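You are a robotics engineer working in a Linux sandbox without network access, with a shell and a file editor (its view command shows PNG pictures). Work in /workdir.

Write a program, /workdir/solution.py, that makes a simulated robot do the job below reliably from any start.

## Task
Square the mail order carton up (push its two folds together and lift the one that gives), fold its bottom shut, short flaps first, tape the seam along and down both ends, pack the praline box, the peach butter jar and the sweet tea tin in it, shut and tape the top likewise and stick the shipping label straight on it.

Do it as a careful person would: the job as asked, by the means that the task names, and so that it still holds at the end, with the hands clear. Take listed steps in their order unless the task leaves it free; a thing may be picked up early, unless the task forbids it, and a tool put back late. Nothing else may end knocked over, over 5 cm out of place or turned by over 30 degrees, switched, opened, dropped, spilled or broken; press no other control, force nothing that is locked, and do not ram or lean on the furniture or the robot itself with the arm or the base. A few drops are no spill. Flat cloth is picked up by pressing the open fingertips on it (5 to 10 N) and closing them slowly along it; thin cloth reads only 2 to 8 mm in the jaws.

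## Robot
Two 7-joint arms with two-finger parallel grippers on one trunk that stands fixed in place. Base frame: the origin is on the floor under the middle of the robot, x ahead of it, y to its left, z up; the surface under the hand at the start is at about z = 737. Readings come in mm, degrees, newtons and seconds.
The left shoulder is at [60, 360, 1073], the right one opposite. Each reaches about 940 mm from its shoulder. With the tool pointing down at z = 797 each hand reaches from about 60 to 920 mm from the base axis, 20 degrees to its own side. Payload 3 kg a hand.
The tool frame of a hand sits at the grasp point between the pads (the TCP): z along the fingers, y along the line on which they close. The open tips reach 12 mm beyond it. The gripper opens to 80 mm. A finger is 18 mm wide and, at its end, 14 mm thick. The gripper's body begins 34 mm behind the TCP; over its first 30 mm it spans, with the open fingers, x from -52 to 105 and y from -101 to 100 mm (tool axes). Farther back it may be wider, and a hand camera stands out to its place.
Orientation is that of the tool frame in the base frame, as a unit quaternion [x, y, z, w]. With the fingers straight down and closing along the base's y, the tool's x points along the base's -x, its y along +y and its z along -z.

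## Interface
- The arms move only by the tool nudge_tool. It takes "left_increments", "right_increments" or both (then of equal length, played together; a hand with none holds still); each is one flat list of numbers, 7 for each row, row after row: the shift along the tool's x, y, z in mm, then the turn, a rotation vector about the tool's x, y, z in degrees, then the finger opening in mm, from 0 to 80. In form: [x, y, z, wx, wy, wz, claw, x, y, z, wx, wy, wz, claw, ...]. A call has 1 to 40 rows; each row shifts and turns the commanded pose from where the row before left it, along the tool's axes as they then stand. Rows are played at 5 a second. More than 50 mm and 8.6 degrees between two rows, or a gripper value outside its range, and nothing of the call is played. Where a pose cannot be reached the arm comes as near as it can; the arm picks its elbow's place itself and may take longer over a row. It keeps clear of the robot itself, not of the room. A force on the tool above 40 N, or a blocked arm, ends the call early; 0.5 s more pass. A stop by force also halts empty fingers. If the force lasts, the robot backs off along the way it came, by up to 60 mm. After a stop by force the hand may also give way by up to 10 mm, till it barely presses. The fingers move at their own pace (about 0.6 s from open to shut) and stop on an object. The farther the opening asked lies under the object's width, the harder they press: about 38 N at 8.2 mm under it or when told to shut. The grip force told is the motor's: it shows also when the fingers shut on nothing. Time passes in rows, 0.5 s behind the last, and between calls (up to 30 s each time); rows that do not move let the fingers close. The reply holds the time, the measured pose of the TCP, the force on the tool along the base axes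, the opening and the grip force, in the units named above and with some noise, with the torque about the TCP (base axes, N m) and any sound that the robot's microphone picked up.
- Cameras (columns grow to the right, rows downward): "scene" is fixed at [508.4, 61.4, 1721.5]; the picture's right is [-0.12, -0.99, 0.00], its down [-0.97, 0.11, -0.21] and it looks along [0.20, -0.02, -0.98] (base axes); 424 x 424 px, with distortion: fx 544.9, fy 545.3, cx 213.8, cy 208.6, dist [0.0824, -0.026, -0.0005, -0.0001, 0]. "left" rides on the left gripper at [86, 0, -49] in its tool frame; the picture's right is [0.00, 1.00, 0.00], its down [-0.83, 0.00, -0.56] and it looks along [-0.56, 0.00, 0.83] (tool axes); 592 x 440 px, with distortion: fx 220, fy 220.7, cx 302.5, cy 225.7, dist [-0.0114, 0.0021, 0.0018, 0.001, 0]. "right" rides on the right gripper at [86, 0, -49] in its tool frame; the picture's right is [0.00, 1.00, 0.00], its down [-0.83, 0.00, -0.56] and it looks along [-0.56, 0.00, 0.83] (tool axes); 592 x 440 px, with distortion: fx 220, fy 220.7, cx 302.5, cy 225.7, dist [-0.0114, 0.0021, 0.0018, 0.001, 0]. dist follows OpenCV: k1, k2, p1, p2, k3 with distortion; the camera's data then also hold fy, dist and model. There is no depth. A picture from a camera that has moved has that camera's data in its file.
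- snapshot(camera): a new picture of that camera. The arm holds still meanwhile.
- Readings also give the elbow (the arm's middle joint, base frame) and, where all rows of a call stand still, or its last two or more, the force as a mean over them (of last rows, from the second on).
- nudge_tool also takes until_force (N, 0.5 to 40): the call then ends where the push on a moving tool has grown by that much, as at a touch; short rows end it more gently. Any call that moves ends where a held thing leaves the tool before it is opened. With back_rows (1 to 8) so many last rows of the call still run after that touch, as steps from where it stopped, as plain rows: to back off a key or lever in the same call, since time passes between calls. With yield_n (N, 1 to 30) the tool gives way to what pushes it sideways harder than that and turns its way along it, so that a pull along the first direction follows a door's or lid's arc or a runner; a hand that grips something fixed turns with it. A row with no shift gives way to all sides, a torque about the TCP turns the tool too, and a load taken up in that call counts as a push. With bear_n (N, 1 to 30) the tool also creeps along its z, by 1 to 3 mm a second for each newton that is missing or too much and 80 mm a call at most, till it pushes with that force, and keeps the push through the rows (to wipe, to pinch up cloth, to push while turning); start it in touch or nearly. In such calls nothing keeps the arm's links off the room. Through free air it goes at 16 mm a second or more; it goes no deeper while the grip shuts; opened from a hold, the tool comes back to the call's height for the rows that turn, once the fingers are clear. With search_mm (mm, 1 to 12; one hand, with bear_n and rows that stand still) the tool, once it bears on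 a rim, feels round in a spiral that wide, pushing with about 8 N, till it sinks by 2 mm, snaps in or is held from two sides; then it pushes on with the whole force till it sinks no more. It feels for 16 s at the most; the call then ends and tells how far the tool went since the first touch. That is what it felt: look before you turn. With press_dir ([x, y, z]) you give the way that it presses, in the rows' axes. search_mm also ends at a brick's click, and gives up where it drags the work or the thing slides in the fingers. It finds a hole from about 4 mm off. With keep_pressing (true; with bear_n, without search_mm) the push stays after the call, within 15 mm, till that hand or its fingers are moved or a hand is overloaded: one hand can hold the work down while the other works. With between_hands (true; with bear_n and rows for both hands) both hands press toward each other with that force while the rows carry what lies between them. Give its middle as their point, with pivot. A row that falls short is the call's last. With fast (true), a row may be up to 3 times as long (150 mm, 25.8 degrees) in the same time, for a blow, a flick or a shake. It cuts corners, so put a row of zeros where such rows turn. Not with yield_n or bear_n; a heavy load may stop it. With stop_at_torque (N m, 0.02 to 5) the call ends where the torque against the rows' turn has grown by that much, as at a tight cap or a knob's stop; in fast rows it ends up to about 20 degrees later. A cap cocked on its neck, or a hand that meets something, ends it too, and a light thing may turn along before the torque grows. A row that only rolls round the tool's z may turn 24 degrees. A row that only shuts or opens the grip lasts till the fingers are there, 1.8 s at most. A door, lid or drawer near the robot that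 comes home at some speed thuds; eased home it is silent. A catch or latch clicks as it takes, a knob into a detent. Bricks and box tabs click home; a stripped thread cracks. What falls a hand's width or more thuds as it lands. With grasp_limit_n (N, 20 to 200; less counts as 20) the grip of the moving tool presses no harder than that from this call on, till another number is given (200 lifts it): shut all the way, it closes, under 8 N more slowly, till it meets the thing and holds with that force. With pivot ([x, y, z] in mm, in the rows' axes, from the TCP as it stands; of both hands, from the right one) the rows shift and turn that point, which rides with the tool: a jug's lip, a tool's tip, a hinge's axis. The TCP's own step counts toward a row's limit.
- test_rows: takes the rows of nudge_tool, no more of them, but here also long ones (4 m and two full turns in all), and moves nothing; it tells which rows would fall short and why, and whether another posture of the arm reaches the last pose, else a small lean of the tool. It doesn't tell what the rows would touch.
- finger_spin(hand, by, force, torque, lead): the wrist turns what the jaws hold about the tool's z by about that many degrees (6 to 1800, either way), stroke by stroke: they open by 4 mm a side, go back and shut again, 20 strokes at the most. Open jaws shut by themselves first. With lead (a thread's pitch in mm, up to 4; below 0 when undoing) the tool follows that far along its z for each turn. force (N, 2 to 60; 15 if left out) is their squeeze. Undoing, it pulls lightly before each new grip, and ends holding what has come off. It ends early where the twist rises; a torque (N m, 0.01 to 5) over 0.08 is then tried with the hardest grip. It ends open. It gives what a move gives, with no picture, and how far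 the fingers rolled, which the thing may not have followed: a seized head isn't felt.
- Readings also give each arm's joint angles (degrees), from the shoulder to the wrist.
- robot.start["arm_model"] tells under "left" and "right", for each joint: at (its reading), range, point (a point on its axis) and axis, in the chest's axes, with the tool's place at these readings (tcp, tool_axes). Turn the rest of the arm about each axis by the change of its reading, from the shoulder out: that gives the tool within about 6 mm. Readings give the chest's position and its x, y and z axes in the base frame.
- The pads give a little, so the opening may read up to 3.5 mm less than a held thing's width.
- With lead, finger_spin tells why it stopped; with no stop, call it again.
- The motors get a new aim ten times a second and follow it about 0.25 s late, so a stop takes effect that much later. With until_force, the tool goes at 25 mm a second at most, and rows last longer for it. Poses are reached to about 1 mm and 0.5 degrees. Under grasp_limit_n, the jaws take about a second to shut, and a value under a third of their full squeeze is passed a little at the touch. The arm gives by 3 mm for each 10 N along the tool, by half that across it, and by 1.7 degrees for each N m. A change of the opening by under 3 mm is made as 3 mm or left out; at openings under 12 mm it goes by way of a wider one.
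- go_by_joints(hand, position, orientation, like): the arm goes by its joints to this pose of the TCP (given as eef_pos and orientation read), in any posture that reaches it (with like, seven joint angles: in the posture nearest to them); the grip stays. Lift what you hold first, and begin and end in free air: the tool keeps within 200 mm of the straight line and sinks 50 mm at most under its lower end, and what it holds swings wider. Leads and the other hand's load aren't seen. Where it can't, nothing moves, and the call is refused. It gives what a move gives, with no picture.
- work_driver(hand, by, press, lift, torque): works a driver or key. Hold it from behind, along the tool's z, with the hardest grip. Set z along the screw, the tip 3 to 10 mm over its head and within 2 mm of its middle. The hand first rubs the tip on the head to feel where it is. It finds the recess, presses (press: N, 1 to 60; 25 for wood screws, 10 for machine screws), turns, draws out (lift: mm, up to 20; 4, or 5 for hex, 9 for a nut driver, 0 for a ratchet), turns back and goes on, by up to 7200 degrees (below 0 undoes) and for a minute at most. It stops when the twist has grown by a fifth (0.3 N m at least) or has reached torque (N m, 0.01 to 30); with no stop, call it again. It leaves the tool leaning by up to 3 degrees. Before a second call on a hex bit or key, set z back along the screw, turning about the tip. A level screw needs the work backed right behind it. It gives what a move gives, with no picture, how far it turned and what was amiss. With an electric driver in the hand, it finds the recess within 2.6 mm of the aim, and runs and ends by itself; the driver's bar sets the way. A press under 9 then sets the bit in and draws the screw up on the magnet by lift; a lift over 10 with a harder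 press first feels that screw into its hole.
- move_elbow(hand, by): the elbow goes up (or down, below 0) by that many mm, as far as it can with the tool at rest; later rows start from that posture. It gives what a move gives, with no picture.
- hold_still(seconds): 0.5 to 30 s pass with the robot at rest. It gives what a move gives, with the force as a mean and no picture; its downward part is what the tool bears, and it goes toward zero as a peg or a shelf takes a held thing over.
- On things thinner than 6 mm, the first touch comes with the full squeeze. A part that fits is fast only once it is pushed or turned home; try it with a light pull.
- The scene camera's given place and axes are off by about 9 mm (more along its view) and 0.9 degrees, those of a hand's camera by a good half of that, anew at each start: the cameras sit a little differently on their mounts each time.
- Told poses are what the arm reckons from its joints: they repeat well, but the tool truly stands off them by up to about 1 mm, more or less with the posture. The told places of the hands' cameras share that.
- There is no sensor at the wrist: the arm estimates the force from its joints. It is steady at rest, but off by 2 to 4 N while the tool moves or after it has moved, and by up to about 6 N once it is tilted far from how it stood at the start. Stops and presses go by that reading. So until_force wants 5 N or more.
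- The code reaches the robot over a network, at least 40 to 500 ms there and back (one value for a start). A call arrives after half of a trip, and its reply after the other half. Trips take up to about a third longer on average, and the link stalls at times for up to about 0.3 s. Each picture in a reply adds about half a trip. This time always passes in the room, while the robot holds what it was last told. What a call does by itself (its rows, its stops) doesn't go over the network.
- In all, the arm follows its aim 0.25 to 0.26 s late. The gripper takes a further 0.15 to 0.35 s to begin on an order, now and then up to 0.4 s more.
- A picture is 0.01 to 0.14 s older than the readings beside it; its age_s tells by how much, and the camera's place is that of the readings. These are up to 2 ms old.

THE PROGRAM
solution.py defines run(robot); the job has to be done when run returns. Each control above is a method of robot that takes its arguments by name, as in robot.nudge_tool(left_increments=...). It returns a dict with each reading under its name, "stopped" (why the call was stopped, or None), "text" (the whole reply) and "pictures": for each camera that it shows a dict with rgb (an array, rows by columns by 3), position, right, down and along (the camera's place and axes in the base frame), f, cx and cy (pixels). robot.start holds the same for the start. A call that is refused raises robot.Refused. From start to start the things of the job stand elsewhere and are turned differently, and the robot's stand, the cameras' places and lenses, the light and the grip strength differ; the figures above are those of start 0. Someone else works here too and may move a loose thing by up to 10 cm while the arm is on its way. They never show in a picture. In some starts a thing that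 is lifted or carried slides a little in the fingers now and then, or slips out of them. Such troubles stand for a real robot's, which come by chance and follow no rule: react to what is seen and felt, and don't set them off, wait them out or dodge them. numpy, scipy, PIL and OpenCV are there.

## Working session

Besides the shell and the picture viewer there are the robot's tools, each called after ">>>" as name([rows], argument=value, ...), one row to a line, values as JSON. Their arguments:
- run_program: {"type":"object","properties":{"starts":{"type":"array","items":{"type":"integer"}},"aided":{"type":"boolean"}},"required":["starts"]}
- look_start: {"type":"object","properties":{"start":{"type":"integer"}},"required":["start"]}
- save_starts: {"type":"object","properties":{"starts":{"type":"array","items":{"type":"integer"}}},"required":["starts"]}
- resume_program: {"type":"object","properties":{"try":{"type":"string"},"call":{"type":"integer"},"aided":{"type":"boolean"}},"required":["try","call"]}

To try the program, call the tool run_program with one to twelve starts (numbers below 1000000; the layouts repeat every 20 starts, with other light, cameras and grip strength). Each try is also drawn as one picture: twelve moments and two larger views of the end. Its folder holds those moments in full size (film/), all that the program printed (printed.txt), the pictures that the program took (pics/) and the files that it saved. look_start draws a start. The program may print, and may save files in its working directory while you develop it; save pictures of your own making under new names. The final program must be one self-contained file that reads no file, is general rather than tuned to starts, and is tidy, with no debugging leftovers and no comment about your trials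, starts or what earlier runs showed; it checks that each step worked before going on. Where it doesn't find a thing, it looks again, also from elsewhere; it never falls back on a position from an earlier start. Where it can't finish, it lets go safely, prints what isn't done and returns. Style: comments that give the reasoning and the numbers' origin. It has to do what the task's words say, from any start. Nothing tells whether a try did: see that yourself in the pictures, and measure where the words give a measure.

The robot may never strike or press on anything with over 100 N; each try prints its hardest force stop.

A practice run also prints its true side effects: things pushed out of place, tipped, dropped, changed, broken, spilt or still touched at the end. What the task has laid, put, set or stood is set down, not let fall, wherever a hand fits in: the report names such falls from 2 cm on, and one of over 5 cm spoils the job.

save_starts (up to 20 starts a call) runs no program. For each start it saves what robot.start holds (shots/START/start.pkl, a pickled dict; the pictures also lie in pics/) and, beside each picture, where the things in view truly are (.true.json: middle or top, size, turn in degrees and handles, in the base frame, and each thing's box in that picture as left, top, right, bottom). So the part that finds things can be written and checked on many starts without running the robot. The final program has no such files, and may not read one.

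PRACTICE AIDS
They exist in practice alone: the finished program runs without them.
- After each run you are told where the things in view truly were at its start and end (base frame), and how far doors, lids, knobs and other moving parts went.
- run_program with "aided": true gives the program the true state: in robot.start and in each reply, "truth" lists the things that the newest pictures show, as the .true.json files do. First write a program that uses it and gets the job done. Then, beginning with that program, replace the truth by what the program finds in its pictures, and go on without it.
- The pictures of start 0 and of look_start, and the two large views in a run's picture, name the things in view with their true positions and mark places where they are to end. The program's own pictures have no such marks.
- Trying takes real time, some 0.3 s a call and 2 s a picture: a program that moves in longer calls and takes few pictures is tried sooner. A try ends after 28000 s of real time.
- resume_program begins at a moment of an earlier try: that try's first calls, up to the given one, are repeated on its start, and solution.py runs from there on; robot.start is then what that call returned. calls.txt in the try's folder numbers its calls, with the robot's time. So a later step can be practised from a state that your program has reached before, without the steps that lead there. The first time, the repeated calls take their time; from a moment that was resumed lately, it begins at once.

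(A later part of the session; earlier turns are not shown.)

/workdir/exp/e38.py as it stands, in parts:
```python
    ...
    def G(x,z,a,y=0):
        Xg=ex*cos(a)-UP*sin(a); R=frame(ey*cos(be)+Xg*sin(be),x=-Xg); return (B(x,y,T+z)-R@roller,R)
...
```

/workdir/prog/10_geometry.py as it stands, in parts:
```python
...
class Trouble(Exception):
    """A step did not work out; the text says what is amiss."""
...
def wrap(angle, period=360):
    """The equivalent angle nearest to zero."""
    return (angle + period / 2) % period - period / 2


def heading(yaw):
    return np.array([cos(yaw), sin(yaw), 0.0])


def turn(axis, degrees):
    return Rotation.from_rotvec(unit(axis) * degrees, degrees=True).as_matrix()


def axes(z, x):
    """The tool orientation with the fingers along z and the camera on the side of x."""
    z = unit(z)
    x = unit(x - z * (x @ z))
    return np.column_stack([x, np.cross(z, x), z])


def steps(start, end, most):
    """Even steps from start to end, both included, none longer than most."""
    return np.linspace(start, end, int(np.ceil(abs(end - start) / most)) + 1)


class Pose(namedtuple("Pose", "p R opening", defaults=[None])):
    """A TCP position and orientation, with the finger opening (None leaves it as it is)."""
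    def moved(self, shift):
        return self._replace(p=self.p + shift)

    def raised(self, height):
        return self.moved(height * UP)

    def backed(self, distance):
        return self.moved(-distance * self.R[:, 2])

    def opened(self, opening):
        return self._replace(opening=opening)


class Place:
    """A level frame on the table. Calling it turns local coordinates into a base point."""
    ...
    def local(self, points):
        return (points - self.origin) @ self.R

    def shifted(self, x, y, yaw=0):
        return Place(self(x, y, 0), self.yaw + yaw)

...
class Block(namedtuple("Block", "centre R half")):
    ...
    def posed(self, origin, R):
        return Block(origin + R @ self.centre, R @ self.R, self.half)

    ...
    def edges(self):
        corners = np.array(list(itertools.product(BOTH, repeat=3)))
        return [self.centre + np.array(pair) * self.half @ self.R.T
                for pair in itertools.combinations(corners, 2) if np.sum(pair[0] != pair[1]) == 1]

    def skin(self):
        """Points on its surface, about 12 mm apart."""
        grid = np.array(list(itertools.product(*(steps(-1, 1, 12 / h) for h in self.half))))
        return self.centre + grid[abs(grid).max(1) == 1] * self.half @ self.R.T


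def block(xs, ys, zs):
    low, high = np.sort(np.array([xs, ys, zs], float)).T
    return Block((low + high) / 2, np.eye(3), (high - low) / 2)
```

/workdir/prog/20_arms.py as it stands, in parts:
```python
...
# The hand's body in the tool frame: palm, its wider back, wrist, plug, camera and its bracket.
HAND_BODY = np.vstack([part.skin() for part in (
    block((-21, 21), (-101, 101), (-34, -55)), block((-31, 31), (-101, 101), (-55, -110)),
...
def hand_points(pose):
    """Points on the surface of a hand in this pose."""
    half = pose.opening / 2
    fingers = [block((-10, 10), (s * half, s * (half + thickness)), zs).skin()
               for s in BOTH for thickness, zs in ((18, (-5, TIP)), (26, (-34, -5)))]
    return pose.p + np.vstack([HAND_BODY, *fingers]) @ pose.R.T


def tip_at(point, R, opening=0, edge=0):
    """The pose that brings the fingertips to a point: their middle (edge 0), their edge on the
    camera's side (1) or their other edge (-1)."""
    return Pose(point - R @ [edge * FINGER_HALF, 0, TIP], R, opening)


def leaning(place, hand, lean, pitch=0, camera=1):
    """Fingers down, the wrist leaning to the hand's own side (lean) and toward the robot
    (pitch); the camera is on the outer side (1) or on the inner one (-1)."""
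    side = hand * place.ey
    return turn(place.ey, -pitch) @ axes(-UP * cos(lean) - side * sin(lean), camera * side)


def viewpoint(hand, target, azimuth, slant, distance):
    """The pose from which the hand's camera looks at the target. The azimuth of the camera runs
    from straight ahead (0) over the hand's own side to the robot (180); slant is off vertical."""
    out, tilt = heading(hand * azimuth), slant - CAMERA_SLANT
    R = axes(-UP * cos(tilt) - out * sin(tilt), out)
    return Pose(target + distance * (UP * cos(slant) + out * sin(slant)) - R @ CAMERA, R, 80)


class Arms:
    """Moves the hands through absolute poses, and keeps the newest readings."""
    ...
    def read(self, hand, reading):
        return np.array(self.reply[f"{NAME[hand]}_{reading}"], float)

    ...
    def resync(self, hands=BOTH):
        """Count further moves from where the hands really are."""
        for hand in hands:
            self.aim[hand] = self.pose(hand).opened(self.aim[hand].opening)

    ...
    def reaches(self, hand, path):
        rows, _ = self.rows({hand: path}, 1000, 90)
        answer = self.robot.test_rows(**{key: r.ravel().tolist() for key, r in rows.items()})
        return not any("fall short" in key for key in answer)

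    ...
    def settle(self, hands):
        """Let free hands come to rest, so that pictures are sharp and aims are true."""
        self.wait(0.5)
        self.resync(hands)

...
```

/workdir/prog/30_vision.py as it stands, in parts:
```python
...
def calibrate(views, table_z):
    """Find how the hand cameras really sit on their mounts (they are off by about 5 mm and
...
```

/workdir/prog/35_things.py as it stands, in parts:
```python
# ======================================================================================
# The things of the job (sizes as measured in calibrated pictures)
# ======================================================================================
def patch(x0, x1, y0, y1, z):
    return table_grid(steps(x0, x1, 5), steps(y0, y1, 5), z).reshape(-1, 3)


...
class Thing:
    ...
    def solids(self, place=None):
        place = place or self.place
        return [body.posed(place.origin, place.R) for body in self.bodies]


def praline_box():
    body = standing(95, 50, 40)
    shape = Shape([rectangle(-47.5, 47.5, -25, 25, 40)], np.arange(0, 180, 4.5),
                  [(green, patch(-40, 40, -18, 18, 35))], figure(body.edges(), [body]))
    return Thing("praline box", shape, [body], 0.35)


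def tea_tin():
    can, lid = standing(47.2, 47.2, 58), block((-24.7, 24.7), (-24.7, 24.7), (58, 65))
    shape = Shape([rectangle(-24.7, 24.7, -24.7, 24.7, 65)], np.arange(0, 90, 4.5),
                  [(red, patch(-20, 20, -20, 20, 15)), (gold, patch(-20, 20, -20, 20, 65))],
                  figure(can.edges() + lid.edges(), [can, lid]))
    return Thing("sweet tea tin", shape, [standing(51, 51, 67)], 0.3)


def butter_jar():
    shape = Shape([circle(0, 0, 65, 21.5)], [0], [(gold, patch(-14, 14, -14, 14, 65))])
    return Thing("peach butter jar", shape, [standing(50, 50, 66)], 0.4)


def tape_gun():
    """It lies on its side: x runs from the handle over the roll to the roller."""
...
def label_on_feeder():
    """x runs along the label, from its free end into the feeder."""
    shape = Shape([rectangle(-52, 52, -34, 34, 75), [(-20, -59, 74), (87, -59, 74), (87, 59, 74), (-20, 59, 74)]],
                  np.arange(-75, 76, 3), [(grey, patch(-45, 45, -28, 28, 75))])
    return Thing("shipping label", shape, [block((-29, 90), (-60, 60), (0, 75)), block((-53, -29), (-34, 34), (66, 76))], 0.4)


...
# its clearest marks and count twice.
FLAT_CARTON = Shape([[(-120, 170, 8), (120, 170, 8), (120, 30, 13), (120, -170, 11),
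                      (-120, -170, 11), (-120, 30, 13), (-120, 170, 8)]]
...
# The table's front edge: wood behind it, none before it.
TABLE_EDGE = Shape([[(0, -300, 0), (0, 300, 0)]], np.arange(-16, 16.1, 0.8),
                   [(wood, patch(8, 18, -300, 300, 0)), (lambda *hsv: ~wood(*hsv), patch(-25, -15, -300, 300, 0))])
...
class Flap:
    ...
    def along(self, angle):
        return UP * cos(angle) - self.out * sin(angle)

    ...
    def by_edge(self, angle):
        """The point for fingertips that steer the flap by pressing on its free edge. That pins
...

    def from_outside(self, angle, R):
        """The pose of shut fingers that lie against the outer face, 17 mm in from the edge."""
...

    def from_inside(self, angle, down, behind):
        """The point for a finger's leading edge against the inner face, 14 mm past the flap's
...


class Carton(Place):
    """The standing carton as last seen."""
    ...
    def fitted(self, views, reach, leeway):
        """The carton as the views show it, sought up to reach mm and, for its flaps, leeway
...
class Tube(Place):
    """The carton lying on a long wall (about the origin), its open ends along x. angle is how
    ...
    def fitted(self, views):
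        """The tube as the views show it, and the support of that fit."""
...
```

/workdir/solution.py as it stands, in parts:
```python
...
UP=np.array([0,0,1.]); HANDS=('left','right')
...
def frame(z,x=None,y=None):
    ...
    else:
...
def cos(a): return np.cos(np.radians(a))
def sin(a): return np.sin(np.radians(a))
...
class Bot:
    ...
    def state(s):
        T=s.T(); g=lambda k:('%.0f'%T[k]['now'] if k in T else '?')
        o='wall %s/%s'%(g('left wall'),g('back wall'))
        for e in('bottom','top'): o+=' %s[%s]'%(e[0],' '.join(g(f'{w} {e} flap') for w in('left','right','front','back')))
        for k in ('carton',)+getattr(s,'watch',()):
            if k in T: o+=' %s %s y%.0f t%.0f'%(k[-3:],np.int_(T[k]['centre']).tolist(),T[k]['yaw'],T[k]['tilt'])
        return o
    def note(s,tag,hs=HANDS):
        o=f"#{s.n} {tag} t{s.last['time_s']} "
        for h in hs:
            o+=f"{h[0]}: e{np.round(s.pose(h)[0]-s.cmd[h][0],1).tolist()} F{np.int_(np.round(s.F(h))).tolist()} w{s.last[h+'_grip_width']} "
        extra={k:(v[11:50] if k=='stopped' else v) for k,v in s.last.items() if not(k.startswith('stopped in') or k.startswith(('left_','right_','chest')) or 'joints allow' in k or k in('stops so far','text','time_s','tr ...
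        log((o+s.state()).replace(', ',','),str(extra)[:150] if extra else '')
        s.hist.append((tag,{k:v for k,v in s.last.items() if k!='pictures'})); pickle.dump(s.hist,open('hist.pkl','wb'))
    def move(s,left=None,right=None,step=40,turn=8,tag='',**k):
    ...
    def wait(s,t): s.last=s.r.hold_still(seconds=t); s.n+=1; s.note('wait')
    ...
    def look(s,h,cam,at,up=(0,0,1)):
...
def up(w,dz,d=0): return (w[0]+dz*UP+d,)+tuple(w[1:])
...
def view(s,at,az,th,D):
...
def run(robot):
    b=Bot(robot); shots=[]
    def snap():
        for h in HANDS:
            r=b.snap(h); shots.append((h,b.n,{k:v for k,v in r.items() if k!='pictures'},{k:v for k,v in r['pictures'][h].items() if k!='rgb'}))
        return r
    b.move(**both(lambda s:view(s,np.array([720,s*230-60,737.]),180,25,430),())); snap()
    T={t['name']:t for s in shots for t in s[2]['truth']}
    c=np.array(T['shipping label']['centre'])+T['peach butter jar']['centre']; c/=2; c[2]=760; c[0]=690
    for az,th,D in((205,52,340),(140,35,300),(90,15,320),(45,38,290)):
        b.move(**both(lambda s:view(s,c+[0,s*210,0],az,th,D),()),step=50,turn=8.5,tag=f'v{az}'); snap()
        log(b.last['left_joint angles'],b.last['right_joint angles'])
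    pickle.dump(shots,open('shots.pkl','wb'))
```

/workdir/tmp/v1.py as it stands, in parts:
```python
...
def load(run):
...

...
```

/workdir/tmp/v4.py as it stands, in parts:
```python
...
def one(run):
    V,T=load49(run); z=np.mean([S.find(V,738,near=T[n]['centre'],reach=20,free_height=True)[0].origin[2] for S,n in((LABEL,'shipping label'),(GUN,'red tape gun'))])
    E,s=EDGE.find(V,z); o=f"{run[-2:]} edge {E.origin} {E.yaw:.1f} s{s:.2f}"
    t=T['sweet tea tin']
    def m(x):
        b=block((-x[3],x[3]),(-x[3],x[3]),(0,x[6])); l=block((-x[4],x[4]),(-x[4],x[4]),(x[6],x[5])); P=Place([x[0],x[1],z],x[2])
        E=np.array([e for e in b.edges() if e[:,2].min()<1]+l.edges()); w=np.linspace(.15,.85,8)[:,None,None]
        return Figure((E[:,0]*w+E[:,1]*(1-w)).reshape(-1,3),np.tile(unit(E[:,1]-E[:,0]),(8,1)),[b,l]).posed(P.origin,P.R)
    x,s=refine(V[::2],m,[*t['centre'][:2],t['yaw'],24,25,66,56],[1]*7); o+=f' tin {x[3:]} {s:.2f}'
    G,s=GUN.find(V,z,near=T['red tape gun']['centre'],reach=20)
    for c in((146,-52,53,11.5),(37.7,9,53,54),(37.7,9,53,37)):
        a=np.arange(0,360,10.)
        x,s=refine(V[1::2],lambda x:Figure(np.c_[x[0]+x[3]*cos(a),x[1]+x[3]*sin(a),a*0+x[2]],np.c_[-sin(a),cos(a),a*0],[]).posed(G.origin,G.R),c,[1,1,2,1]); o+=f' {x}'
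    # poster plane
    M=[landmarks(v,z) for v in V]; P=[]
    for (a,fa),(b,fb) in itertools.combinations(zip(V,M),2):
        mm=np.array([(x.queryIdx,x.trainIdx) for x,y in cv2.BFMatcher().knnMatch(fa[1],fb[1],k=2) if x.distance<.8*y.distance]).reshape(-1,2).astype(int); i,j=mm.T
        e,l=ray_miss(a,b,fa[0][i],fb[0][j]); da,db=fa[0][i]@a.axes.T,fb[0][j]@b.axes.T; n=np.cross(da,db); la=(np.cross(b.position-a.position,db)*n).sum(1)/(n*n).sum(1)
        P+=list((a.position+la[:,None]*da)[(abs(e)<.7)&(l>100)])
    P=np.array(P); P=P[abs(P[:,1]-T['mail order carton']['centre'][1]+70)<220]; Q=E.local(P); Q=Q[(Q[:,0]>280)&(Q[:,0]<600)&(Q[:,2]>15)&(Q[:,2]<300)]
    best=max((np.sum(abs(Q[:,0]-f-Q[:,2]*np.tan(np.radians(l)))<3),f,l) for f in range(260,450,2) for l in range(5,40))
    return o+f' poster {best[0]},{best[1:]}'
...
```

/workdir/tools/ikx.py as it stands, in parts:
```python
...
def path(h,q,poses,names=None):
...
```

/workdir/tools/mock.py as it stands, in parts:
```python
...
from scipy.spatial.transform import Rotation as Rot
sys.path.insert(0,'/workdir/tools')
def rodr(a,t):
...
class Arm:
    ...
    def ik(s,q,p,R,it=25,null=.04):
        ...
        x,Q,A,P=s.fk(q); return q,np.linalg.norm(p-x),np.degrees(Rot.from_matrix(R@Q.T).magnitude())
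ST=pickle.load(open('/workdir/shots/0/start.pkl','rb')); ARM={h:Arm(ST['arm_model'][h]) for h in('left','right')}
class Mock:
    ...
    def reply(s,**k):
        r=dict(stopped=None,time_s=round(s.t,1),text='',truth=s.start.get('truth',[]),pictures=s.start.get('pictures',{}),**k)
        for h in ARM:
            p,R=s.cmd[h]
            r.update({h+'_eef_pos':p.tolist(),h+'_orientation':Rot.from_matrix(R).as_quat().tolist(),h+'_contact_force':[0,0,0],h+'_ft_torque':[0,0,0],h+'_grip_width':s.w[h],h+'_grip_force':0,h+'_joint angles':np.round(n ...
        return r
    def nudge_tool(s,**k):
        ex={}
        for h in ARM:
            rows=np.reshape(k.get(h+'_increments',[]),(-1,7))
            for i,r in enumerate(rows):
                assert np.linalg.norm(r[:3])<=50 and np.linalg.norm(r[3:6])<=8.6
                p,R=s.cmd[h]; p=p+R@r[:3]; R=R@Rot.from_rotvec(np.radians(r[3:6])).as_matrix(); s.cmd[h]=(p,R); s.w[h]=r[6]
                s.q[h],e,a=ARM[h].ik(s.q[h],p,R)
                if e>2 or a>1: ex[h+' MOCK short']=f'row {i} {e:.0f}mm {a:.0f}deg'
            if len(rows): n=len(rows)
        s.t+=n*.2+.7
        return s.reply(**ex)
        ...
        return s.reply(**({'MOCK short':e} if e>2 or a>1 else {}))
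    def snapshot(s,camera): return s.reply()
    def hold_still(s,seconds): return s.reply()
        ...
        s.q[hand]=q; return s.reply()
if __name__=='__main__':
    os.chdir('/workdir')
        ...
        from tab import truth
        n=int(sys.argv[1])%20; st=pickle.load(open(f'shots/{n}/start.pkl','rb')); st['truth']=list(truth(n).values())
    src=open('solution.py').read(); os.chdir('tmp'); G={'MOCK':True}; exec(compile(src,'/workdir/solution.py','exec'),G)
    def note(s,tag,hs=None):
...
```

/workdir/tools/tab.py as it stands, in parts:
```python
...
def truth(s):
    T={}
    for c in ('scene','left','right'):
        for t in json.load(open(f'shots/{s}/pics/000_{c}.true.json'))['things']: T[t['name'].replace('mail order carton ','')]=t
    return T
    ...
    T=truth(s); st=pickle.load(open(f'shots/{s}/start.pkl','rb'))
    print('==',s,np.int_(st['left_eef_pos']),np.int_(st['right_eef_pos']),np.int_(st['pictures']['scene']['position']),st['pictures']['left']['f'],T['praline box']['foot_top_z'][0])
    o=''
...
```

```bash
cd /workdir; cat > prog/40_job.py <<'EOF'


# ======================================================================================
# The job
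# ======================================================================================

TABLE_HEIGHT = 737                      # as told; the survey measures it
ROLLER = np.array([142.3, -50.8, 29.0])     # the gun's roller, in the middle of the tape

# The gun is held at the front end of its handle, near its centre of mass, or it would droop.
GUN_GRIP = Pose(np.array([-30.0, -17.0, 23.0]), axes(-UP * cos(15) + heading(0) * sin(15), heading(180)), 44)


class Job:
    def __init__(self, robot):
        self.arms = Arms(robot)
        self.move = self.arms.move
        self.praline, self.jar, self.tin = self.goods = praline_box(), butter_jar(), tea_tin()
        self.gun, self.label = tape_gun(), label_on_feeder()
        self.on_table = [self.label, self.gun, *self.goods]
        self.table_z = TABLE_HEIGHT
        self.views = []                 # the survey's pictures
        self.flat = self.edge = self.spot = self.tube = self.box = None

    # ---------------------------------------------------------------------------------
    # Looking
    # ---------------------------------------------------------------------------------

    def survey(self):
        """Look at the table from five sides, calibrate the cameras and find everything."""
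        for shift in (0, 100, -100):
            for azimuth, slant, distance in ((180, 25, 430), (205, 52, 340), (140, 35, 300), (45, 38, 290), (90, 15, 320)):
                self.views += self.arms.look({h: viewpoint(h, np.array([665, h * 240 - 60 + shift, TABLE_HEIGHT + 20]),
                                                           azimuth, slant, distance) for h in BOTH})
            views = self.views = self.views[-10:]
            mounts = calibrate(views, TABLE_HEIGHT)
            if mounts is None:
                continue
            self.arms.mounts = mounts
            self.table_z = np.mean([thing.shape.find(views, TABLE_HEIGHT + 3, free_height=True)[0].origin[2]
                                    for thing in (self.label, self.gun)])
            self.flat, flat_support = FLAT_CARTON.find(views, self.table_z)
            self.edge, edge_support = TABLE_EDGE.find(views, self.table_z)
            if all([self.spot_thing(thing, views) for thing in self.on_table]) and flat_support > 0.25 and edge_support > 0.4:
                return
        raise Trouble("not everything could be found on the table")

    def spot_thing(self, thing, views, near=None):
        place, support = thing.shape.find(views, self.table_z, near)
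        if support > thing.least_support:
            if thing.place is not None and thing in self.goods:     # keep the same one of its like sides ahead
                period = {self.praline: 180, self.tin: 90, self.jar: 1e-3}[thing]
                place = Place(place.origin, thing.place.yaw + wrap(place.yaw - thing.place.yaw, period))
            thing.place = place
        return support > thing.least_support

    def seek(self, thing):
        """Find a thing that is no longer where it was, from further and further away."""
        hand = LEFT if thing.place.origin[1] > self.spot.origin[1] else RIGHT
        target = np.minimum(thing.place.origin, [700, np.inf, np.inf])
        for distance in (400, 500):
            views = [view for azimuth in (170, 130, 90) for view in self.arms.look({hand: viewpoint(hand, target, azimuth, 30, distance)})]
            if self.spot_thing(thing, views):
                return
        raise Trouble(f"the {thing.name} cannot be found")

    def watching(self, hand, azimuth=105):
        """The pose from which a hand looks at the carton; it is clear of every flap."""
        place, height = (self.box, self.box.hinge - 30) if self.box else (self.spot, 100)
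        return viewpoint(hand, place(0, 0, height), azimuth, 42, 360)

    def parked(self, hand):
        return self.watching(hand).moved(hand * 90 * self.spot.ey - 50 * self.spot.ex)

    def see_box(self, expected=None, hands=BOTH):
        """Measure the carton's place and its flaps' angles, which should be about as expected."""
        guess = self.box if expected is None else Carton(self.box, self.box.hinge, expected, self.box.corner)
        views = []
        for azimuth, reach, leeway in ((105, 20, 28), (150, 48, 90)):
            views += self.arms.look({hand: self.watching(hand, azimuth) for hand in hands})
            box, support = guess.fitted(views, reach, leeway)
            if support > 0.25:
                self.box = box
                return box
        raise Trouble("the carton cannot be made out")

    def see_tube(self, hands):
        target = self.tube(-40, -20, 50)
        views = self.arms.look({hand: viewpoint(hand, target, 135, 48, 380) for hand in hands})
        self.tube, support = self.tube.fitted(views)
        return support

    def back_off(self):
        """Let go and draw both hands out of the way."""
        for hand in BOTH:
            self.arms.resync()
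            pose = self.arms.aim[hand].opened(min(80, self.arms.pose(hand).opening + 12))
            if pose.p[2] < self.table_z + 300:
                clear = pose.backed(45)
                self.move({hand: [pose, pose, pose, clear, clear.raised(max(0, self.table_z + 320 - clear.p[2]))]}, 20)

    # ---------------------------------------------------------------------------------
    # Picking things up
    # ---------------------------------------------------------------------------------

    def clearance(self, points, but):
        return min(solid.gap(points) for thing in self.on_table if thing is not but for solid in thing.solids())

    def grasps(self, good, for_packing):
        """Grasps in a good's own frame. For packing it is held by its very top, since the palm
        is wider than the carton and stays above the rim. The low praline box only gets down to
        the floor when it is held off-centre and hangs at a slant."""
        height = good.size[2]
        if good is self.praline:
            styles = [(-25, 0, 25)] + ([] if for_packing else [(x, d, p) for x in (0, -20, 20) for d in (8, -2) for p in (0, 20, -20)])
        else:
            styles = [(0, 4, 0)] if for_packing else [(0, 8, p) for p in (0, 20, -20, 35, -35, 50)]
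        for yaw in range(0, 360, {self.praline: 180, self.tin: 90, self.jar: 30}[good]):
            x = heading(yaw)
            for offset, depth, pitch in styles:
                yield Pose(offset * x + (height - depth) * UP, axes(-UP * cos(pitch) + x * sin(pitch), x), 70)

    def ease(self, hand, pose, but):
        """How comfortable a pose is (mm of least margin): clear of other things, the wrist within
        its 800 mm from the shoulder, and the camera within the last joint's range of turn."""
        arm = pose.backed(210).p - [60, hand * 360, 1073]
        camera = wrap(hand * np.degrees(np.arctan2(pose.R[1, 0], pose.R[0, 0]) - np.arctan2(arm[1], arm[0])) - 125)
        margin = min((800 - np.linalg.norm(arm)) / 2, (150 - abs(camera)) / 2, 20)
        return min(margin, self.clearance(hand_points(pose), but) - 3) - abs(camera) / 100 if margin > 0 else margin

    def good_grasps(self, good, place, for_packing):
        """The feasible (hand, grasp) pairs for a good at this place, the easiest first."""
        rated = [(self.ease(hand, place.pose(grasp), good) + grasp.R[2, 2] * -4 - 4, hand, grasp)
                 for hand in BOTH if hand * self.spot.local(place.origin)[1] > -100 for grasp in self.grasps(good, for_packing)]
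        return [(hand, grasp) for ease, hand, grasp in sorted(rated, key=lambda r: -r[0]) if ease > -2]

    def over(self, pose):
        """The pose at travelling height, above the carton's flaps."""
        return pose.raised(self.table_z + (300 if self.box else 220) - pose.p[2])

    def take(self, thing, choose, width, squeeze):
        """Grip a thing; choose() gives the hand and the grasp for it where it now is. Someone may
        have moved it meanwhile, so it is looked at again from right above."""
        for _ in range(6):
            hand, grasp = choose()
            pose = thing.place.pose(grasp)
            views = self.arms.look({hand: [self.over(self.arms.aim[hand]), self.over(pose), pose.raised(120)]})
            if not self.spot_thing(thing, views, thing.place.origin):
                self.move({hand: self.over(pose)})
                self.seek(thing)
                continue
            planned, pose = pose, thing.place.pose(grasp)
            if np.linalg.norm(pose.p - planned.p) > 8:
                continue
            self.move({hand: pose.raised(40)}, 25)
            if not self.move({hand: pose}, 5, until_force=10):
                if abs(self.arms.grip(hand, 0, grasp_limit_n=squeeze) - width) < 6:
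                    return hand, grasp
                self.arms.grip(hand, grasp.opening)
            self.move({hand: pose.raised(120)}, 25)
        raise Trouble(f"the {thing.name} cannot be gripped")

    # ---------------------------------------------------------------------------------
    # Making room
    # ---------------------------------------------------------------------------------

    def make_room(self):
        """Choose where the carton is worked on, and set aside the goods that are in the way.

        The spot is at the table's edge, where both arms reach its far end. The hands need
        165 mm to its left before they are above the feeder, and 250 mm to its right."""
        fixed = np.vstack([solid.skin() for thing in (self.label, self.gun) for solid in thing.solids()])
        room = block((-200, 175), (-250, 165), (-500, 500))
        self.spot = min((self.edge.shifted(105, y) for y in steps(-600, 600, 5)),
                        key=lambda spot: abs(spot.origin[1] - 0.4 * self.flat.origin[1]) - 5 * min(0, room.gap(spot.local(fixed))))
        swept = ((self.spot, (-130, 200), (-280, 230)),         # squaring and turning the carton
                 (self.flat, (-140, 130), (-232, 236)),         # the palms at its folds ...
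                 (self.flat, (-52, 2), (-300, 300)),            # ... and the cameras
                 (self.gun.place, (-85, 10), (-128, 94)))       # the palm over the gun
        zones = [block(xs, ys, (-500, 500)).posed(place.origin, place.R) for place, xs, ys in swept]
        for good in (self.tin, self.jar, self.praline):
            for _ in range(3):
                if self.out_of_the_way(good, good.place, zones, 0) and self.good_grasps(good, good.place, True):
                    break
                try:
                    self.set_aside(good, zones)
                except Slipped:
                    self.back_off()
                    self.seek(good)

    @staticmethod
    def out_of_the_way(good, place, solids, margin):
        points = good.solids(place)[0].skin()
        return all(solid.gap(points) > margin for solid in solids)

    def free_places(self, good, zones):
        """Places on bare table from which a good can be packed later, the nearest first."""
        others = [solid for thing in self.on_table if thing is not good for solid in thing.solids()]
        bare = [view.tint(wood) for view in self.views]
        length, width, _ = good.size / 2 + 12
        places = [Place(self.spot(x, y, 0), good.place.yaw + spun)
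                  for x in steps(-65, 160, 15) for y in steps(-600, 600, 15)
                  for spun in ((0, 30, -30, 60, -60, 90) if good is self.praline else (0,))]
        for place in sorted(places, key=lambda p: np.linalg.norm(p.origin - good.place.origin) + abs(p.yaw - good.place.yaw)):
            if any(solid.gap(place.origin[None]) < 25 for solid in zones + others):
                continue
            foot = place.origin + patch(-length, length, -width, width, 0) @ place.R.T
            shown = sum(view.sample(mask, foot) for view, mask in zip(self.views, bare)) > 1.5
            under_it = abs(good.place.local(foot))[:, :2] < good.size[:2] / 2 + 15
            if (np.mean(shown | under_it.all(1)) > 0.97 and self.edge.local(foot)[:, 0].min() > 0
                    and self.out_of_the_way(good, place, zones, 5) and self.out_of_the_way(good, place, others, 22)
                    and self.good_grasps(good, place, True)):
                yield place

    def set_aside(self, good, zones):
        goal = None

        def choose():
            nonlocal goal
            grasps = self.good_grasps(good, good.place, False)
            for goal in self.free_places(good, zones):
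                for hand, grasp in grasps:
                    start, end = good.place.pose(grasp), goal.pose(grasp)
                    if self.ease(hand, end, good) > 2 and self.arms.reaches(hand, [self.over(start), start, end]):
                        return hand, grasp
            raise Trouble(f"there is no room for the {good.name}")

        hand, grasp = self.take(good, choose, 47, 20)
        start, end = good.place.pose(grasp).opened(0), goal.pose(grasp).opened(0)
        way = [Place(good.place.origin + f * (goal.origin - good.place.origin) + 15 * UP, good.place.yaw + f * (goal.yaw - good.place.yaw))
               for f in steps(0.1, 1, 0.1)]
        free = all(self.clearance(np.vstack([good.solids(place)[0].skin(), hand_points(place.pose(grasp))]), good) > 4 for place in way)
        lift = 20 if free else 95
        self.move({hand: [start.raised(lift), end.raised(lift), end.raised(12)]}, 20, 5)
        self.move({hand: end}, 4, until_force=10)
        self.arms.grip(hand, grasp.opening)
        good.place = goal
        if not self.spot_thing(good, self.arms.look({hand: [end.raised(30).opened(None), end.raised(120).opened(None)]}), goal.origin):
            self.seek(good)
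        self.move({hand: [self.over(self.arms.aim[hand]), self.parked(hand)]})

    # ---------------------------------------------------------------------------------
    # Squaring the carton up
    # ---------------------------------------------------------------------------------

    @staticmethod
    def at_folds(poses):
        """Paths for both hands that hold the tube by its folds, from (place, angle, squeeze)."""
        left, right = [], []
        for place, angle, squeeze in poses:
            left.append(tip_at(place(-25, 100 - squeeze, 3.5), leaning(place, LEFT, 10), 24, -1))
            right.append(tip_at(place(-25, squeeze - 100 - 140 * cos(angle), 3 + 140 * sin(angle)),
                                leaning(place, RIGHT, np.interp(angle, [10, 48], [10, -10])), 24, -1))
        return {LEFT: left, RIGHT: right}

    def open_carton(self):
        """Push the two folds together and lift the right one, which swings up about the end of the
        long wall that lies on the table. Then draw the tube to the table's edge, so that its
        lower flap sticks out 32 mm and can be pinched."""
        goal = self.spot.shifted(-17, 0)
        for _ in range(4):
            place = self.flat.shifted(0, 70)
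            apart = {hand: path[0] for hand, path in self.at_folds([(place, 2, -8)]).items()}
            views = self.arms.look({hand: pose.raised(170) for hand, pose in apart.items()})
            self.flat, support = FLAT_CARTON.find(views, self.table_z, self.flat.origin)
            if np.linalg.norm(self.flat(0, 70, 0) - place.origin) < 8:
                break
        self.move({hand: pose.raised(15) for hand, pose in apart.items()}, 25)
        self.arms.settle(BOTH)
        self.move(apart, 5)
        self.move(self.at_folds([(place, 2, 15)]), 3)
        # The arms give about 1 mm for 2.3 N: the squeeze goes from 25 N to 5 N as the tube opens.
        self.move(self.at_folds([(place, a, np.interp(a, [2, 15, 27, 39, 50], [15, 13, 10, 6, 4]))
                                 for a in np.r_[steps(2, 16, 1.2), steps(18, 48, 2.6)]]))
        self.move(self.at_folds([(Place(place.origin + f * (goal.origin - place.origin), place.yaw + f * (goal.yaw - place.yaw)), 48, 4)
                                 for f in steps(0, 1, 0.07)]), 7)
        self.move(self.at_folds([(goal, a, (a - 28) / 5) for a in steps(48, 28, 3.4)]))
        self.move(self.at_folds([(goal, 28, -12)]), 3)
        self.move({hand: self.arms.aim[hand].moved(hand * 10 * goal.ey + 160 * UP) for hand in BOTH})
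        self.tube = Tube(goal, 28)
        if self.see_tube(BOTH) < 0.2 or self.tube.angle < 15:
            raise Trouble("the carton did not open")

    def square_carton(self):
        """Hold the lower flap and push the right wall up. Creases spring back by about 45 degrees,
        so the wall is taken well past upright and held there."""
        tube = self.tube
        pinch = Pose(tube(-106, 0, 2), axes(tube.ex, -tube.ey), 26)
        below = leaning(tube, RIGHT, 0)

        def at_wall(angle, away=0):
            if angle < 90:      # under the fold
                return tip_at(tube(0, -103 - away - 140 * cos(angle), 140 * sin(angle) - 14 - away), below, 24, -1)
            return tip_at(tube(0, -100 - 125 * cos(angle) - 3.5 * sin(angle), 3.5 + 125 * sin(angle) - 3.5 * cos(angle)), below, 24, -1)

        start = at_wall(tube.angle, 11)
        self.move({LEFT: [Pose(tube(-210, 100, 150), axes(tube.ex - UP - 0.5 * tube.ey, UP), 26), pinch.backed(60)],
                   RIGHT: [start.raised(200), start.raised(60)]})
        self.move({LEFT: pinch, RIGHT: start}, 10)
        if not 1.5 < self.arms.grip(LEFT, 0, grasp_limit_n=30) < 6:
            raise Trouble("the carton's flap is not in the fingers")
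        angle, furthest = tube.angle - 4, 134
        for _ in range(5):
            self.move({RIGHT: [at_wall(a) for a in steps(angle, furthest, 3.5)]})
            self.arms.wait(8)
            angle = 68
            self.move({RIGHT: [at_wall(a) for a in steps(furthest, angle, 7)] + [at_wall(angle).raised(120)]})
            self.tube = Tube(tube, 86)
            if self.see_tube([RIGHT]) > 0.2 and self.tube.angle > 86.5:
                return
            furthest = min(furthest + 1 + 0.8 * (90 - self.tube.angle), 152)
            self.move({RIGHT: [at_wall(angle).raised(120)]})
        raise Trouble("the carton does not stay square")

    def stand_carton_up(self):
        """Take the tube by its upper flap, let it swing under the hand and stand it on the spot,
        bottom up, the seam pointing away from the robot."""
        tube, spot = self.tube, self.spot
        self.arms.grip(LEFT, 30)
        upper = Pose(tube(-108, -2 * HALF_WIDTH * cos(tube.angle), SKIN + 2 * HALF_WIDTH), axes(tube.ex, tube.ey), 30)
        self.move({LEFT: [self.arms.aim[LEFT].backed(60), upper.backed(64)._replace(R=axes(tube.ex, UP)), upper.backed(64)],
                   RIGHT: self.parked(RIGHT).moved(-60 * spot.ey)})
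        self.move({LEFT: upper}, 15)
        if not 1.5 < self.arms.grip(LEFT, 0) < 6:
            raise Trouble("the carton's flap is not in the fingers")
        down = Pose(spot(9, HALF_WIDTH, BOTTOM_UP + 57), axes(-UP, -spot.ex), 0)
        self.move({LEFT: [upper.raised(60).opened(0), down.raised(70)]}, 20, 6)
        self.arms.wait(1)
        self.move({LEFT: down.raised(5)}, 6)
        self.move({LEFT: down}, 2)
        self.arms.grip(LEFT, 20)
        self.move({LEFT: down.raised(80).opened(20)}, 20)
        self.box = Carton(spot, BOTTOM_UP)
        self.see_box()

    # ---------------------------------------------------------------------------------
    # Folding the flaps
    # ---------------------------------------------------------------------------------

    def nearer_hand(self):
        return LEFT if self.box(HALF_LENGTH, 0, 0)[1] > 0 else RIGHT

    def crease_short_flap(self, hand, which, aside, orientation):
        """Fold a short flap a little past flat by its edge; it then rests at about 50 degrees."""
        flap, start = self.box.flap(which, aside), self.box.angles[which]

        def pressing(angle):
            R = turn(self.box.ey, -np.interp(angle, [0, 50], [8, 0]) if which == FAR else 0) @ orientation
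            return tip_at(flap.by_edge(angle), R, 0, -np.sign(R[2, 0]))

        self.move({hand: [pressing(start).raised(90), pressing(start).raised(15)]})
        self.move({hand: pressing(start)}, 4)
        self.move({hand: [pressing(a) for a in steps(start, 100, 3.5)]})
        self.arms.wait(2)
        self.move({hand: [pressing(a) for a in (80, 65, 50)] + [pressing(48).raised(25)]}, 10)
        self.move({hand: pressing(48).raised(70)})

    def fold_bottom(self):
        """The empty carton is too light to be pushed sideways, so its flaps are steered by their
        edges from above, or held in a pinch."""
        hand = self.nearer_hand()
        for which in (NEAR, FAR):
            for _ in range(3):
                # The palm goes between the long flaps; the lean lifts the camera over one of them.
                self.crease_short_flap(hand, which, -hand * 28, leaning(self.box.shifted(0, 0, -hand * 8), hand, 25, camera=-1))
                if self.see_box([50 if w == which else a for w, a in self.box.angles.items()]).angles[which] > 35:
                    break
            else:
                raise Trouble(f"the {which} bottom flap does not fold")
        box, other = self.box, -hand

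        def pinching(angle, x=-94):
            return Pose(box.flap(other, x).point(angle, 38), axes(box.ex, box.flap(other).along(angle)))

        def on_short_flaps(y, height):
            return tip_at(box(0, hand * y, box.hinge + height), leaning(box.shifted(0, 0, -hand * 5), hand, 19, camera=-1), 80, -1)

        def on_long_flap(which, angle):
            overlap = np.interp(angle, [20, 60, 90], [5, 3, 4])
            return tip_at(box.flap(which).point(angle, FLAP, SKIN * sin(angle)) - overlap * UP, axes(-UP, -box.ex))

        # One hand holds both short flaps down until the other has rolled a long flap over them.
        start = box.angles[other]
        self.move({other: [Pose(box(-180, other * 200, box.hinge + 80), axes(0.7 * box.ex - UP + 0.5 * other * box.ey, UP), 36),
                           pinching(start, -150)],
                   hand: on_short_flaps(-10, 130)})
        self.move({other: pinching(start), hand: on_short_flaps(-10, 60)}, 12)
        if not 1.5 < self.arms.grip(other, 0, grasp_limit_n=30) < 6:
            raise Trouble("the long bottom flap is not in the fingers")
        self.move({hand: on_short_flaps(-10, -3)}, 5)
        self.move({other: [pinching(a) for a in steps(start, 42, 5)]})
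        self.move({hand: [on_short_flaps(-5, 15), on_short_flaps(5, 55), on_short_flaps(5, 90).opened(0)]}, 8)
        self.move({other: [pinching(46), pinching(50)]})
        self.move({hand: [on_long_flap(other, 49).raised(45), on_long_flap(other, 49).raised(10)]})
        self.move({hand: on_long_flap(other, 49)}, 3)
        self.arms.grip(other, 12)
        self.move({other: pinching(50, -150)}, 10)
        self.move({other: pinching(0, -190)})
        for which, start in ((other, 49), (hand, box.angles[hand])):
            if which == hand:
                self.move({hand: on_long_flap(which, start).raised(25)}, 20)
                self.move({hand: on_long_flap(which, start)}, 4)
            self.move({hand: [on_long_flap(which, a) for a in steps(start, 90, 4)]})
            self.arms.wait(3)
            self.move({hand: [on_long_flap(which, a) for a in (80, 70, 60, 50)] + [on_long_flap(which, 48).raised(45)]}, 12)
        self.move({other: Pose(box(-180, other * 200, box.hinge + 110), axes(0.7 * box.ex - UP + 0.5 * other * box.ey, UP), 80),
                   hand: self.arms.aim[hand].raised(60)})
        self.check_folded()

    def check_folded(self):
        angles = self.see_box((80, 80, 46, 46)).angles
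        if min(angles[LEFT], angles[RIGHT]) < 28 or min(angles[NEAR], angles[FAR]) < 55:
            raise Trouble("the flaps do not lie in their order")

    def spread_top(self):
        """Bend the long flaps and the near one outward, to let the palm down to the rim."""
        box = self.box

        def long_flaps(angles, lift=0):
            paths = {}
            for hand in BOTH:
                R = leaning(box, hand, 15)
                paths[hand] = [tip_at(box.flap(hand).from_inside(a, R[:, 2], -2 * FINGER_HALF * R[:, 0]), R, 30, 1).raised(lift) for a in angles]
            return paths

        start = 10 + max(0, box.angles[LEFT], box.angles[RIGHT])
        self.move(long_flaps([start], 60))
        self.move(long_flaps([start]), 20)
        self.move(long_flaps(steps(start, -120, 7)))
        self.arms.wait(3)
        self.move(long_flaps((-90, -70, -50)), 10)
        self.move(long_flaps([-50], 90))
        box = self.see_box((0, 0, -66, -66))

        def near_flap(angle):
            point = box.flap(NEAR, -30).from_inside(angle, -UP, 28 * box.ex) + 14 * box.ex
            return tip_at(point, leaning(box, RIGHT, 15), 0, 1)

        start = box.angles[NEAR] + 12
        self.move({LEFT: [self.on_rim(25).raised(110), self.on_rim(25).raised(18)], RIGHT: [near_flap(start).raised(70), near_flap(start)]}, 25)
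        self.press(LEFT, self.on_rim(25), 11)
        self.move({RIGHT: [near_flap(a) for a in steps(start, -105, 6)]})
        self.arms.wait(3)
        self.move({RIGHT: [near_flap(a) for a in (-85, -63, -42)] + [near_flap(-42).raised(90)]})
        self.move({LEFT: self.on_rim(25).raised(130)})
        angles = self.see_box((-55, 0, -66, -66)).angles
        if max(angles[NEAR], angles[LEFT], angles[RIGHT]) > -35:
            raise Trouble("the top flaps do not stay spread")

    def on_rim(self, x):
        """The left hand on the left wall's rim, to pin the carton while a flap is pushed."""
        return tip_at(self.box(x, 75, self.box.top), leaning(self.box, LEFT, 13), 80, 1)

    def press(self, hand, touching, depth):
        self.move({hand: touching.raised(-depth)}, 3)

    def fold_top(self):
        box = self.see_box()

        def near_flap(angle):
            return box.flap(NEAR, -25).from_outside(angle, leaning(box, RIGHT, 15, np.interp(angle, [0, 90], [20, 0])))

        start = box.angles[NEAR]
        outside = near_flap(start).moved(-35 * box.ex)
        self.move({LEFT: [self.on_rim(42).raised(110), self.on_rim(42).raised(18)], RIGHT: [outside.raised(120), outside]}, 25)
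        self.press(LEFT, self.on_rim(42), 10)
        self.move({RIGHT: [near_flap(a) for a in steps(start, 70, 6)]})
        self.move({LEFT: [self.on_rim(42).raised(60), self.on_rim(42).moved(130 * UP + 80 * box.ey)]})
        self.move({RIGHT: [near_flap(a) for a in (80, 90, 100, 108)]})
        self.arms.wait(3)
        self.move({RIGHT: [near_flap(a) for a in (90, 70, 50, 35)] + [near_flap(35).raised(80)]})
        self.see_box((42, 0, -60, -60))
        hand = self.nearer_hand()
        self.crease_short_flap(hand, FAR, hand * 15, leaning(self.box, hand, 12))
        box = self.see_box((42, 50, -60, -60))

        def long_flap(hand, angle):
            return box.flap(hand, -hand * 55).from_outside(angle, leaning(box, hand, 35))

        on_short_flaps = tip_at(box(-5, -25, box.hinge), leaning(box, RIGHT, 25), 80, 1)
        self.move({RIGHT: [on_short_flaps.raised(130), on_short_flaps.raised(75)], LEFT: self.parked(LEFT)})
        self.move({RIGHT: on_short_flaps.raised(-6)}, 8)
        for hand in BOTH:
            if hand == RIGHT:
                self.move({RIGHT: on_short_flaps.raised(70)}, 20)
            start = box.angles[hand] - 20
            outside = long_flap(hand, start).moved(hand * 35 * box.ey)
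            self.move({hand: [outside.raised(80), outside, long_flap(hand, start)]}, 25)
            self.move({hand: [long_flap(hand, a) for a in steps(start, 92, 6)] + [long_flap(hand, 90).raised(-6)]})
        self.arms.wait(3)
        self.move({hand: [long_flap(hand, a) for a in (75, 60, 45, 30)] + [long_flap(hand, 30).raised(80)] for hand in BOTH})
        self.check_folded()

    # ---------------------------------------------------------------------------------
    # Taping
    # ---------------------------------------------------------------------------------

    def astride_seam(self):
        """The left hand with a finger on each long flap, pitched back to leave room for the gun."""
        box = self.box
        return tip_at(box(-72, 0, box.top), axes(-UP * cos(50) + box.ex * sin(50), UP), 52, -1)

    def hold_shut(self):
        box, holding = self.box, self.astride_seam()
        self.move({LEFT: [Pose(box(-60, 30, box.top + 140), axes(-UP + 0.4 * box.ex - 0.2 * box.ey, box.ey), 52), holding.raised(75)]})
        self.move({LEFT: holding.raised(5)}, 6)
        self.press(LEFT, holding, 8)
        self.see_box((90, 90, 90, 90), [RIGHT])

    def tape(self):
        self.hold_shut()
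        box, holding = self.box, self.arms.aim[LEFT]
        for _ in range(4):
            self.take(self.gun, lambda: (RIGHT, GUN_GRIP), 22, 200)
            home = self.gun.place.pose(GUN_GRIP).opened(0)
            try:
                self.move({RIGHT: home.raised(30), LEFT: holding}, 5)
                self.move({RIGHT: home.raised(box.top + 150)}, 20)
                self.lay_tape()
                self.move({RIGHT: [home.raised(box.top + 100), home.raised(20)]}, 40, 6)
                break
            except Slipped:
                self.move({RIGHT: home.raised(300).opened(44), LEFT: holding})
                self.seek(self.gun)
        self.move({RIGHT: home}, 3, until_force=10)
        self.arms.grip(RIGHT, 44)
        self.move({RIGHT: [home.raised(60).opened(44), self.over(home).opened(80)]})
        angles = self.see_box((90, 90, 90, 90)).angles
        if min(angles[LEFT], angles[RIGHT]) < 80:
            raise Trouble("the tape does not hold the flaps")

    def lay_tape(self):
        box, end = self.box, HALF_LENGTH + SKIN
        roller = (ROLLER - GUN_GRIP.p) @ GUN_GRIP.R

        def gun(x, z, dip):
            nose = box.ex * cos(dip) - UP * sin(dip)
            R = np.column_stack([nose, np.cross(-box.ey, nose), -box.ey]) @ GUN_GRIP.R
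            return Pose(box(x, 0, box.top + z) - R @ roller, R)

        self.move({RIGHT: [gun(end + 20, 60, 60).moved(-150 * box.ey), gun(end - 10, 30, 86)]}, 40, 6)
        self.arms.settle([])
        self.gun_views = [self.arms.picture(hand) for hand in BOTH]
        self.move({RIGHT: [gun(end + 26, 26, 86), gun(end + 24, -50, 86)]}, 10)
        for gap in range(14, -4, -2):
            self.move({RIGHT: gun(end + gap, -50, 86)}, 3)
            if "rip" in self.arms.heard:
                break
        far = end + gap
        self.move({RIGHT: [gun(far - d, z, dip) for z, d, dip in ((-48, 2.5, 86), (-40, 4, 85), (-5, 8, 81))]}, 3)
        self.move({RIGHT: [gun(far + 6, -2, 86), gun(far + 8, 6, 88), gun(end + 8, 14, 90), gun(end - 6, 14, 94), gun(end - 6, 9, 94)]}, 3)
        self.move({RIGHT: gun(17, 8, 94)}, 5)
        beside = tip_at(box(-20, 58, box.top), leaning(box, LEFT, 35), 80, 1)
        held = self.arms.aim[LEFT]
        self.move({LEFT: [held.raised(40), held.moved(70 * UP + 120 * box.ey),
                          Pose(box(-70, 130, box.top + 70), axes(-UP + 0.4 * box.ex - 0.5 * box.ey, box.ey), 80),
                          beside.raised(40), beside.raised(8)]}, 25)
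        self.press(LEFT, beside, 9)
        self.move({RIGHT: gun(-98, 8, 94)}, 5)
        self.move({RIGHT: [gun(-end - 16 * sin(a), 16 * cos(a), 94 - 0.95 * a) for a in steps(0, 90, 15)] + [gun(-end - 18, -15, 6)]}, 10, 4)
        for gap in range(16, 2, -2):
            self.move({RIGHT: gun(-end - gap, -15, 6)}, 3)
            if "rip" in self.arms.heard:
                break
        near = -end - gap
        self.move({RIGHT: [gun(near + 1, -25, 6), gun(near + 1, -45, 6)]}, 4)
        self.move({RIGHT: gun(near - 5, -45, 6)}, 3)
        for dip in (30, 38, 45, 50, 55, 60, 65):
            self.move({RIGHT: gun(near - 3 - max(0, 26 * cos(116 - dip) - 12), -45, dip)}, 40, 2)
            if "snap" in self.arms.heard:
                break
        self.move({RIGHT: gun(-end - 50, -50, dip)}, 4)
        self.move({RIGHT: [gun(-end - 50, 60, dip), gun(-end, 80, dip).moved(-250 * box.ey)], LEFT: beside.raised(120)})

    # ---------------------------------------------------------------------------------
    # Turning the carton over, packing, labelling
    # ---------------------------------------------------------------------------------

    def turn_over(self):
        """Between the fingertips of both hands, in two quarter turns with a rest on its end wall."""
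        box = self.box

        def holding(*poses):
            paths = {hand: [] for hand in BOTH}
            for (x, gap, z, angle), hand in itertools.product(poses, BOTH):
                R = turn(box.ex, hand * 13 * abs(cos(angle))) @ turn(box.ey, angle) @ axes(-hand * box.ey, -UP)
                paths[hand].append(tip_at(box(x, hand * (74.4 + gap), z), R, 50))
            return paths

        self.move({hand: Pose(box(-55, hand * 130, 240), leaning(box, hand, 45), 50) for hand in BOTH})
        self.move(holding((-55, 25, 190, 0), (-55, 12, 152, 0)))
        self.move(holding((-55, -5, 152, 0)), 3)
        self.move(holding(*[(a - 55, -5, 190 + min(a, 45), a) for a in steps(0, 90, 15)], (35, -5, 170, 90)), 20)
        self.move(holding((35, -5, 159, 90)), 3)
        self.move(holding((35, 6, 159, 90), (-33, 6, 159, 90)), 10)
        self.move(holding((-33, -5, 159, 90)), 3)
        self.move(holding((-33, -5, 190, 90), *[(0.95 * a - 118.5, -5, 200, a) for a in steps(105, 180, 15)], (54, -5, 102, 180)), 20)
        self.move(holding((54, -5, 90, 180)), 3)
        self.move(holding((54, 10, 90, 180)), 5)
        self.move({hand: [Pose(box(0, hand * 130, 150), axes(-UP - 3 * hand * box.ey, UP), 30),
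                          Pose(box(0, hand * 150, 260), axes(-UP - 0.7 * hand * box.ey, -box.ex))] for hand in BOTH})
        self.box = Carton(box, UPRIGHT)
        self.see_box()

    def packing_pose(self, good, hand):
        box = self.box
        if good is self.praline:
            return Pose(box(36, 0, 72), axes(-UP, -box.ex))
        side = LEFT if good is self.tin else RIGHT
        height = 4 * SKIN + (good.size[2] - 4) * cos(13) + 26 * sin(13)
        return Pose(box(-43, side * 33, height), axes(-UP * cos(13) - box.ex * sin(13), hand * box.ey))

    def pack_good(self, good):
        def choose():
            for hand, grasp in self.good_grasps(good, good.place, True):
                pose = good.place.pose(grasp)
                if self.arms.reaches(hand, [self.over(pose), pose]):
                    return hand, grasp
            raise Trouble(f"the {good.name} is out of reach")

        hand, grasp = self.take(good, choose, 47, 20)
        start, end = good.place.pose(grasp).opened(0), self.packing_pose(good, hand)
        self.move({hand: [start.raised(40), start.raised(200), start.raised(200)._replace(R=leaning(self.box, hand, 0)), end.raised(170)],
                   -hand: self.parked(-hand)}, 25)
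        self.move({hand: end.raised(30)}, 15)
        self.move({hand: end.raised(1)}, 4)
        self.arms.grip(hand, 62)
        self.move({hand: end.raised(40)}, 8)
        self.move({hand: end.raised(170)})
        self.see_box()

    def pack(self):
        for good in self.goods:
            self.pack_good(good)
            self.on_table.remove(good)

    def stick_label(self):
        grasp = Pose(np.array([-46.0, 0.0, 84.0]), axes(heading(0) * cos(35) - UP * sin(35), heading(90)), 40)
        for _ in range(4):
            before = self.label.place
            views = self.arms.look({LEFT: [self.parked(LEFT), viewpoint(LEFT, before(-20, 0, 75), 150, 50, 230)]})
            if not self.spot_thing(self.label, views, before.origin):
                self.seek(self.label)
            elif np.linalg.norm(self.label.place.origin - before.origin) < 8:
                break
        place = self.label.place
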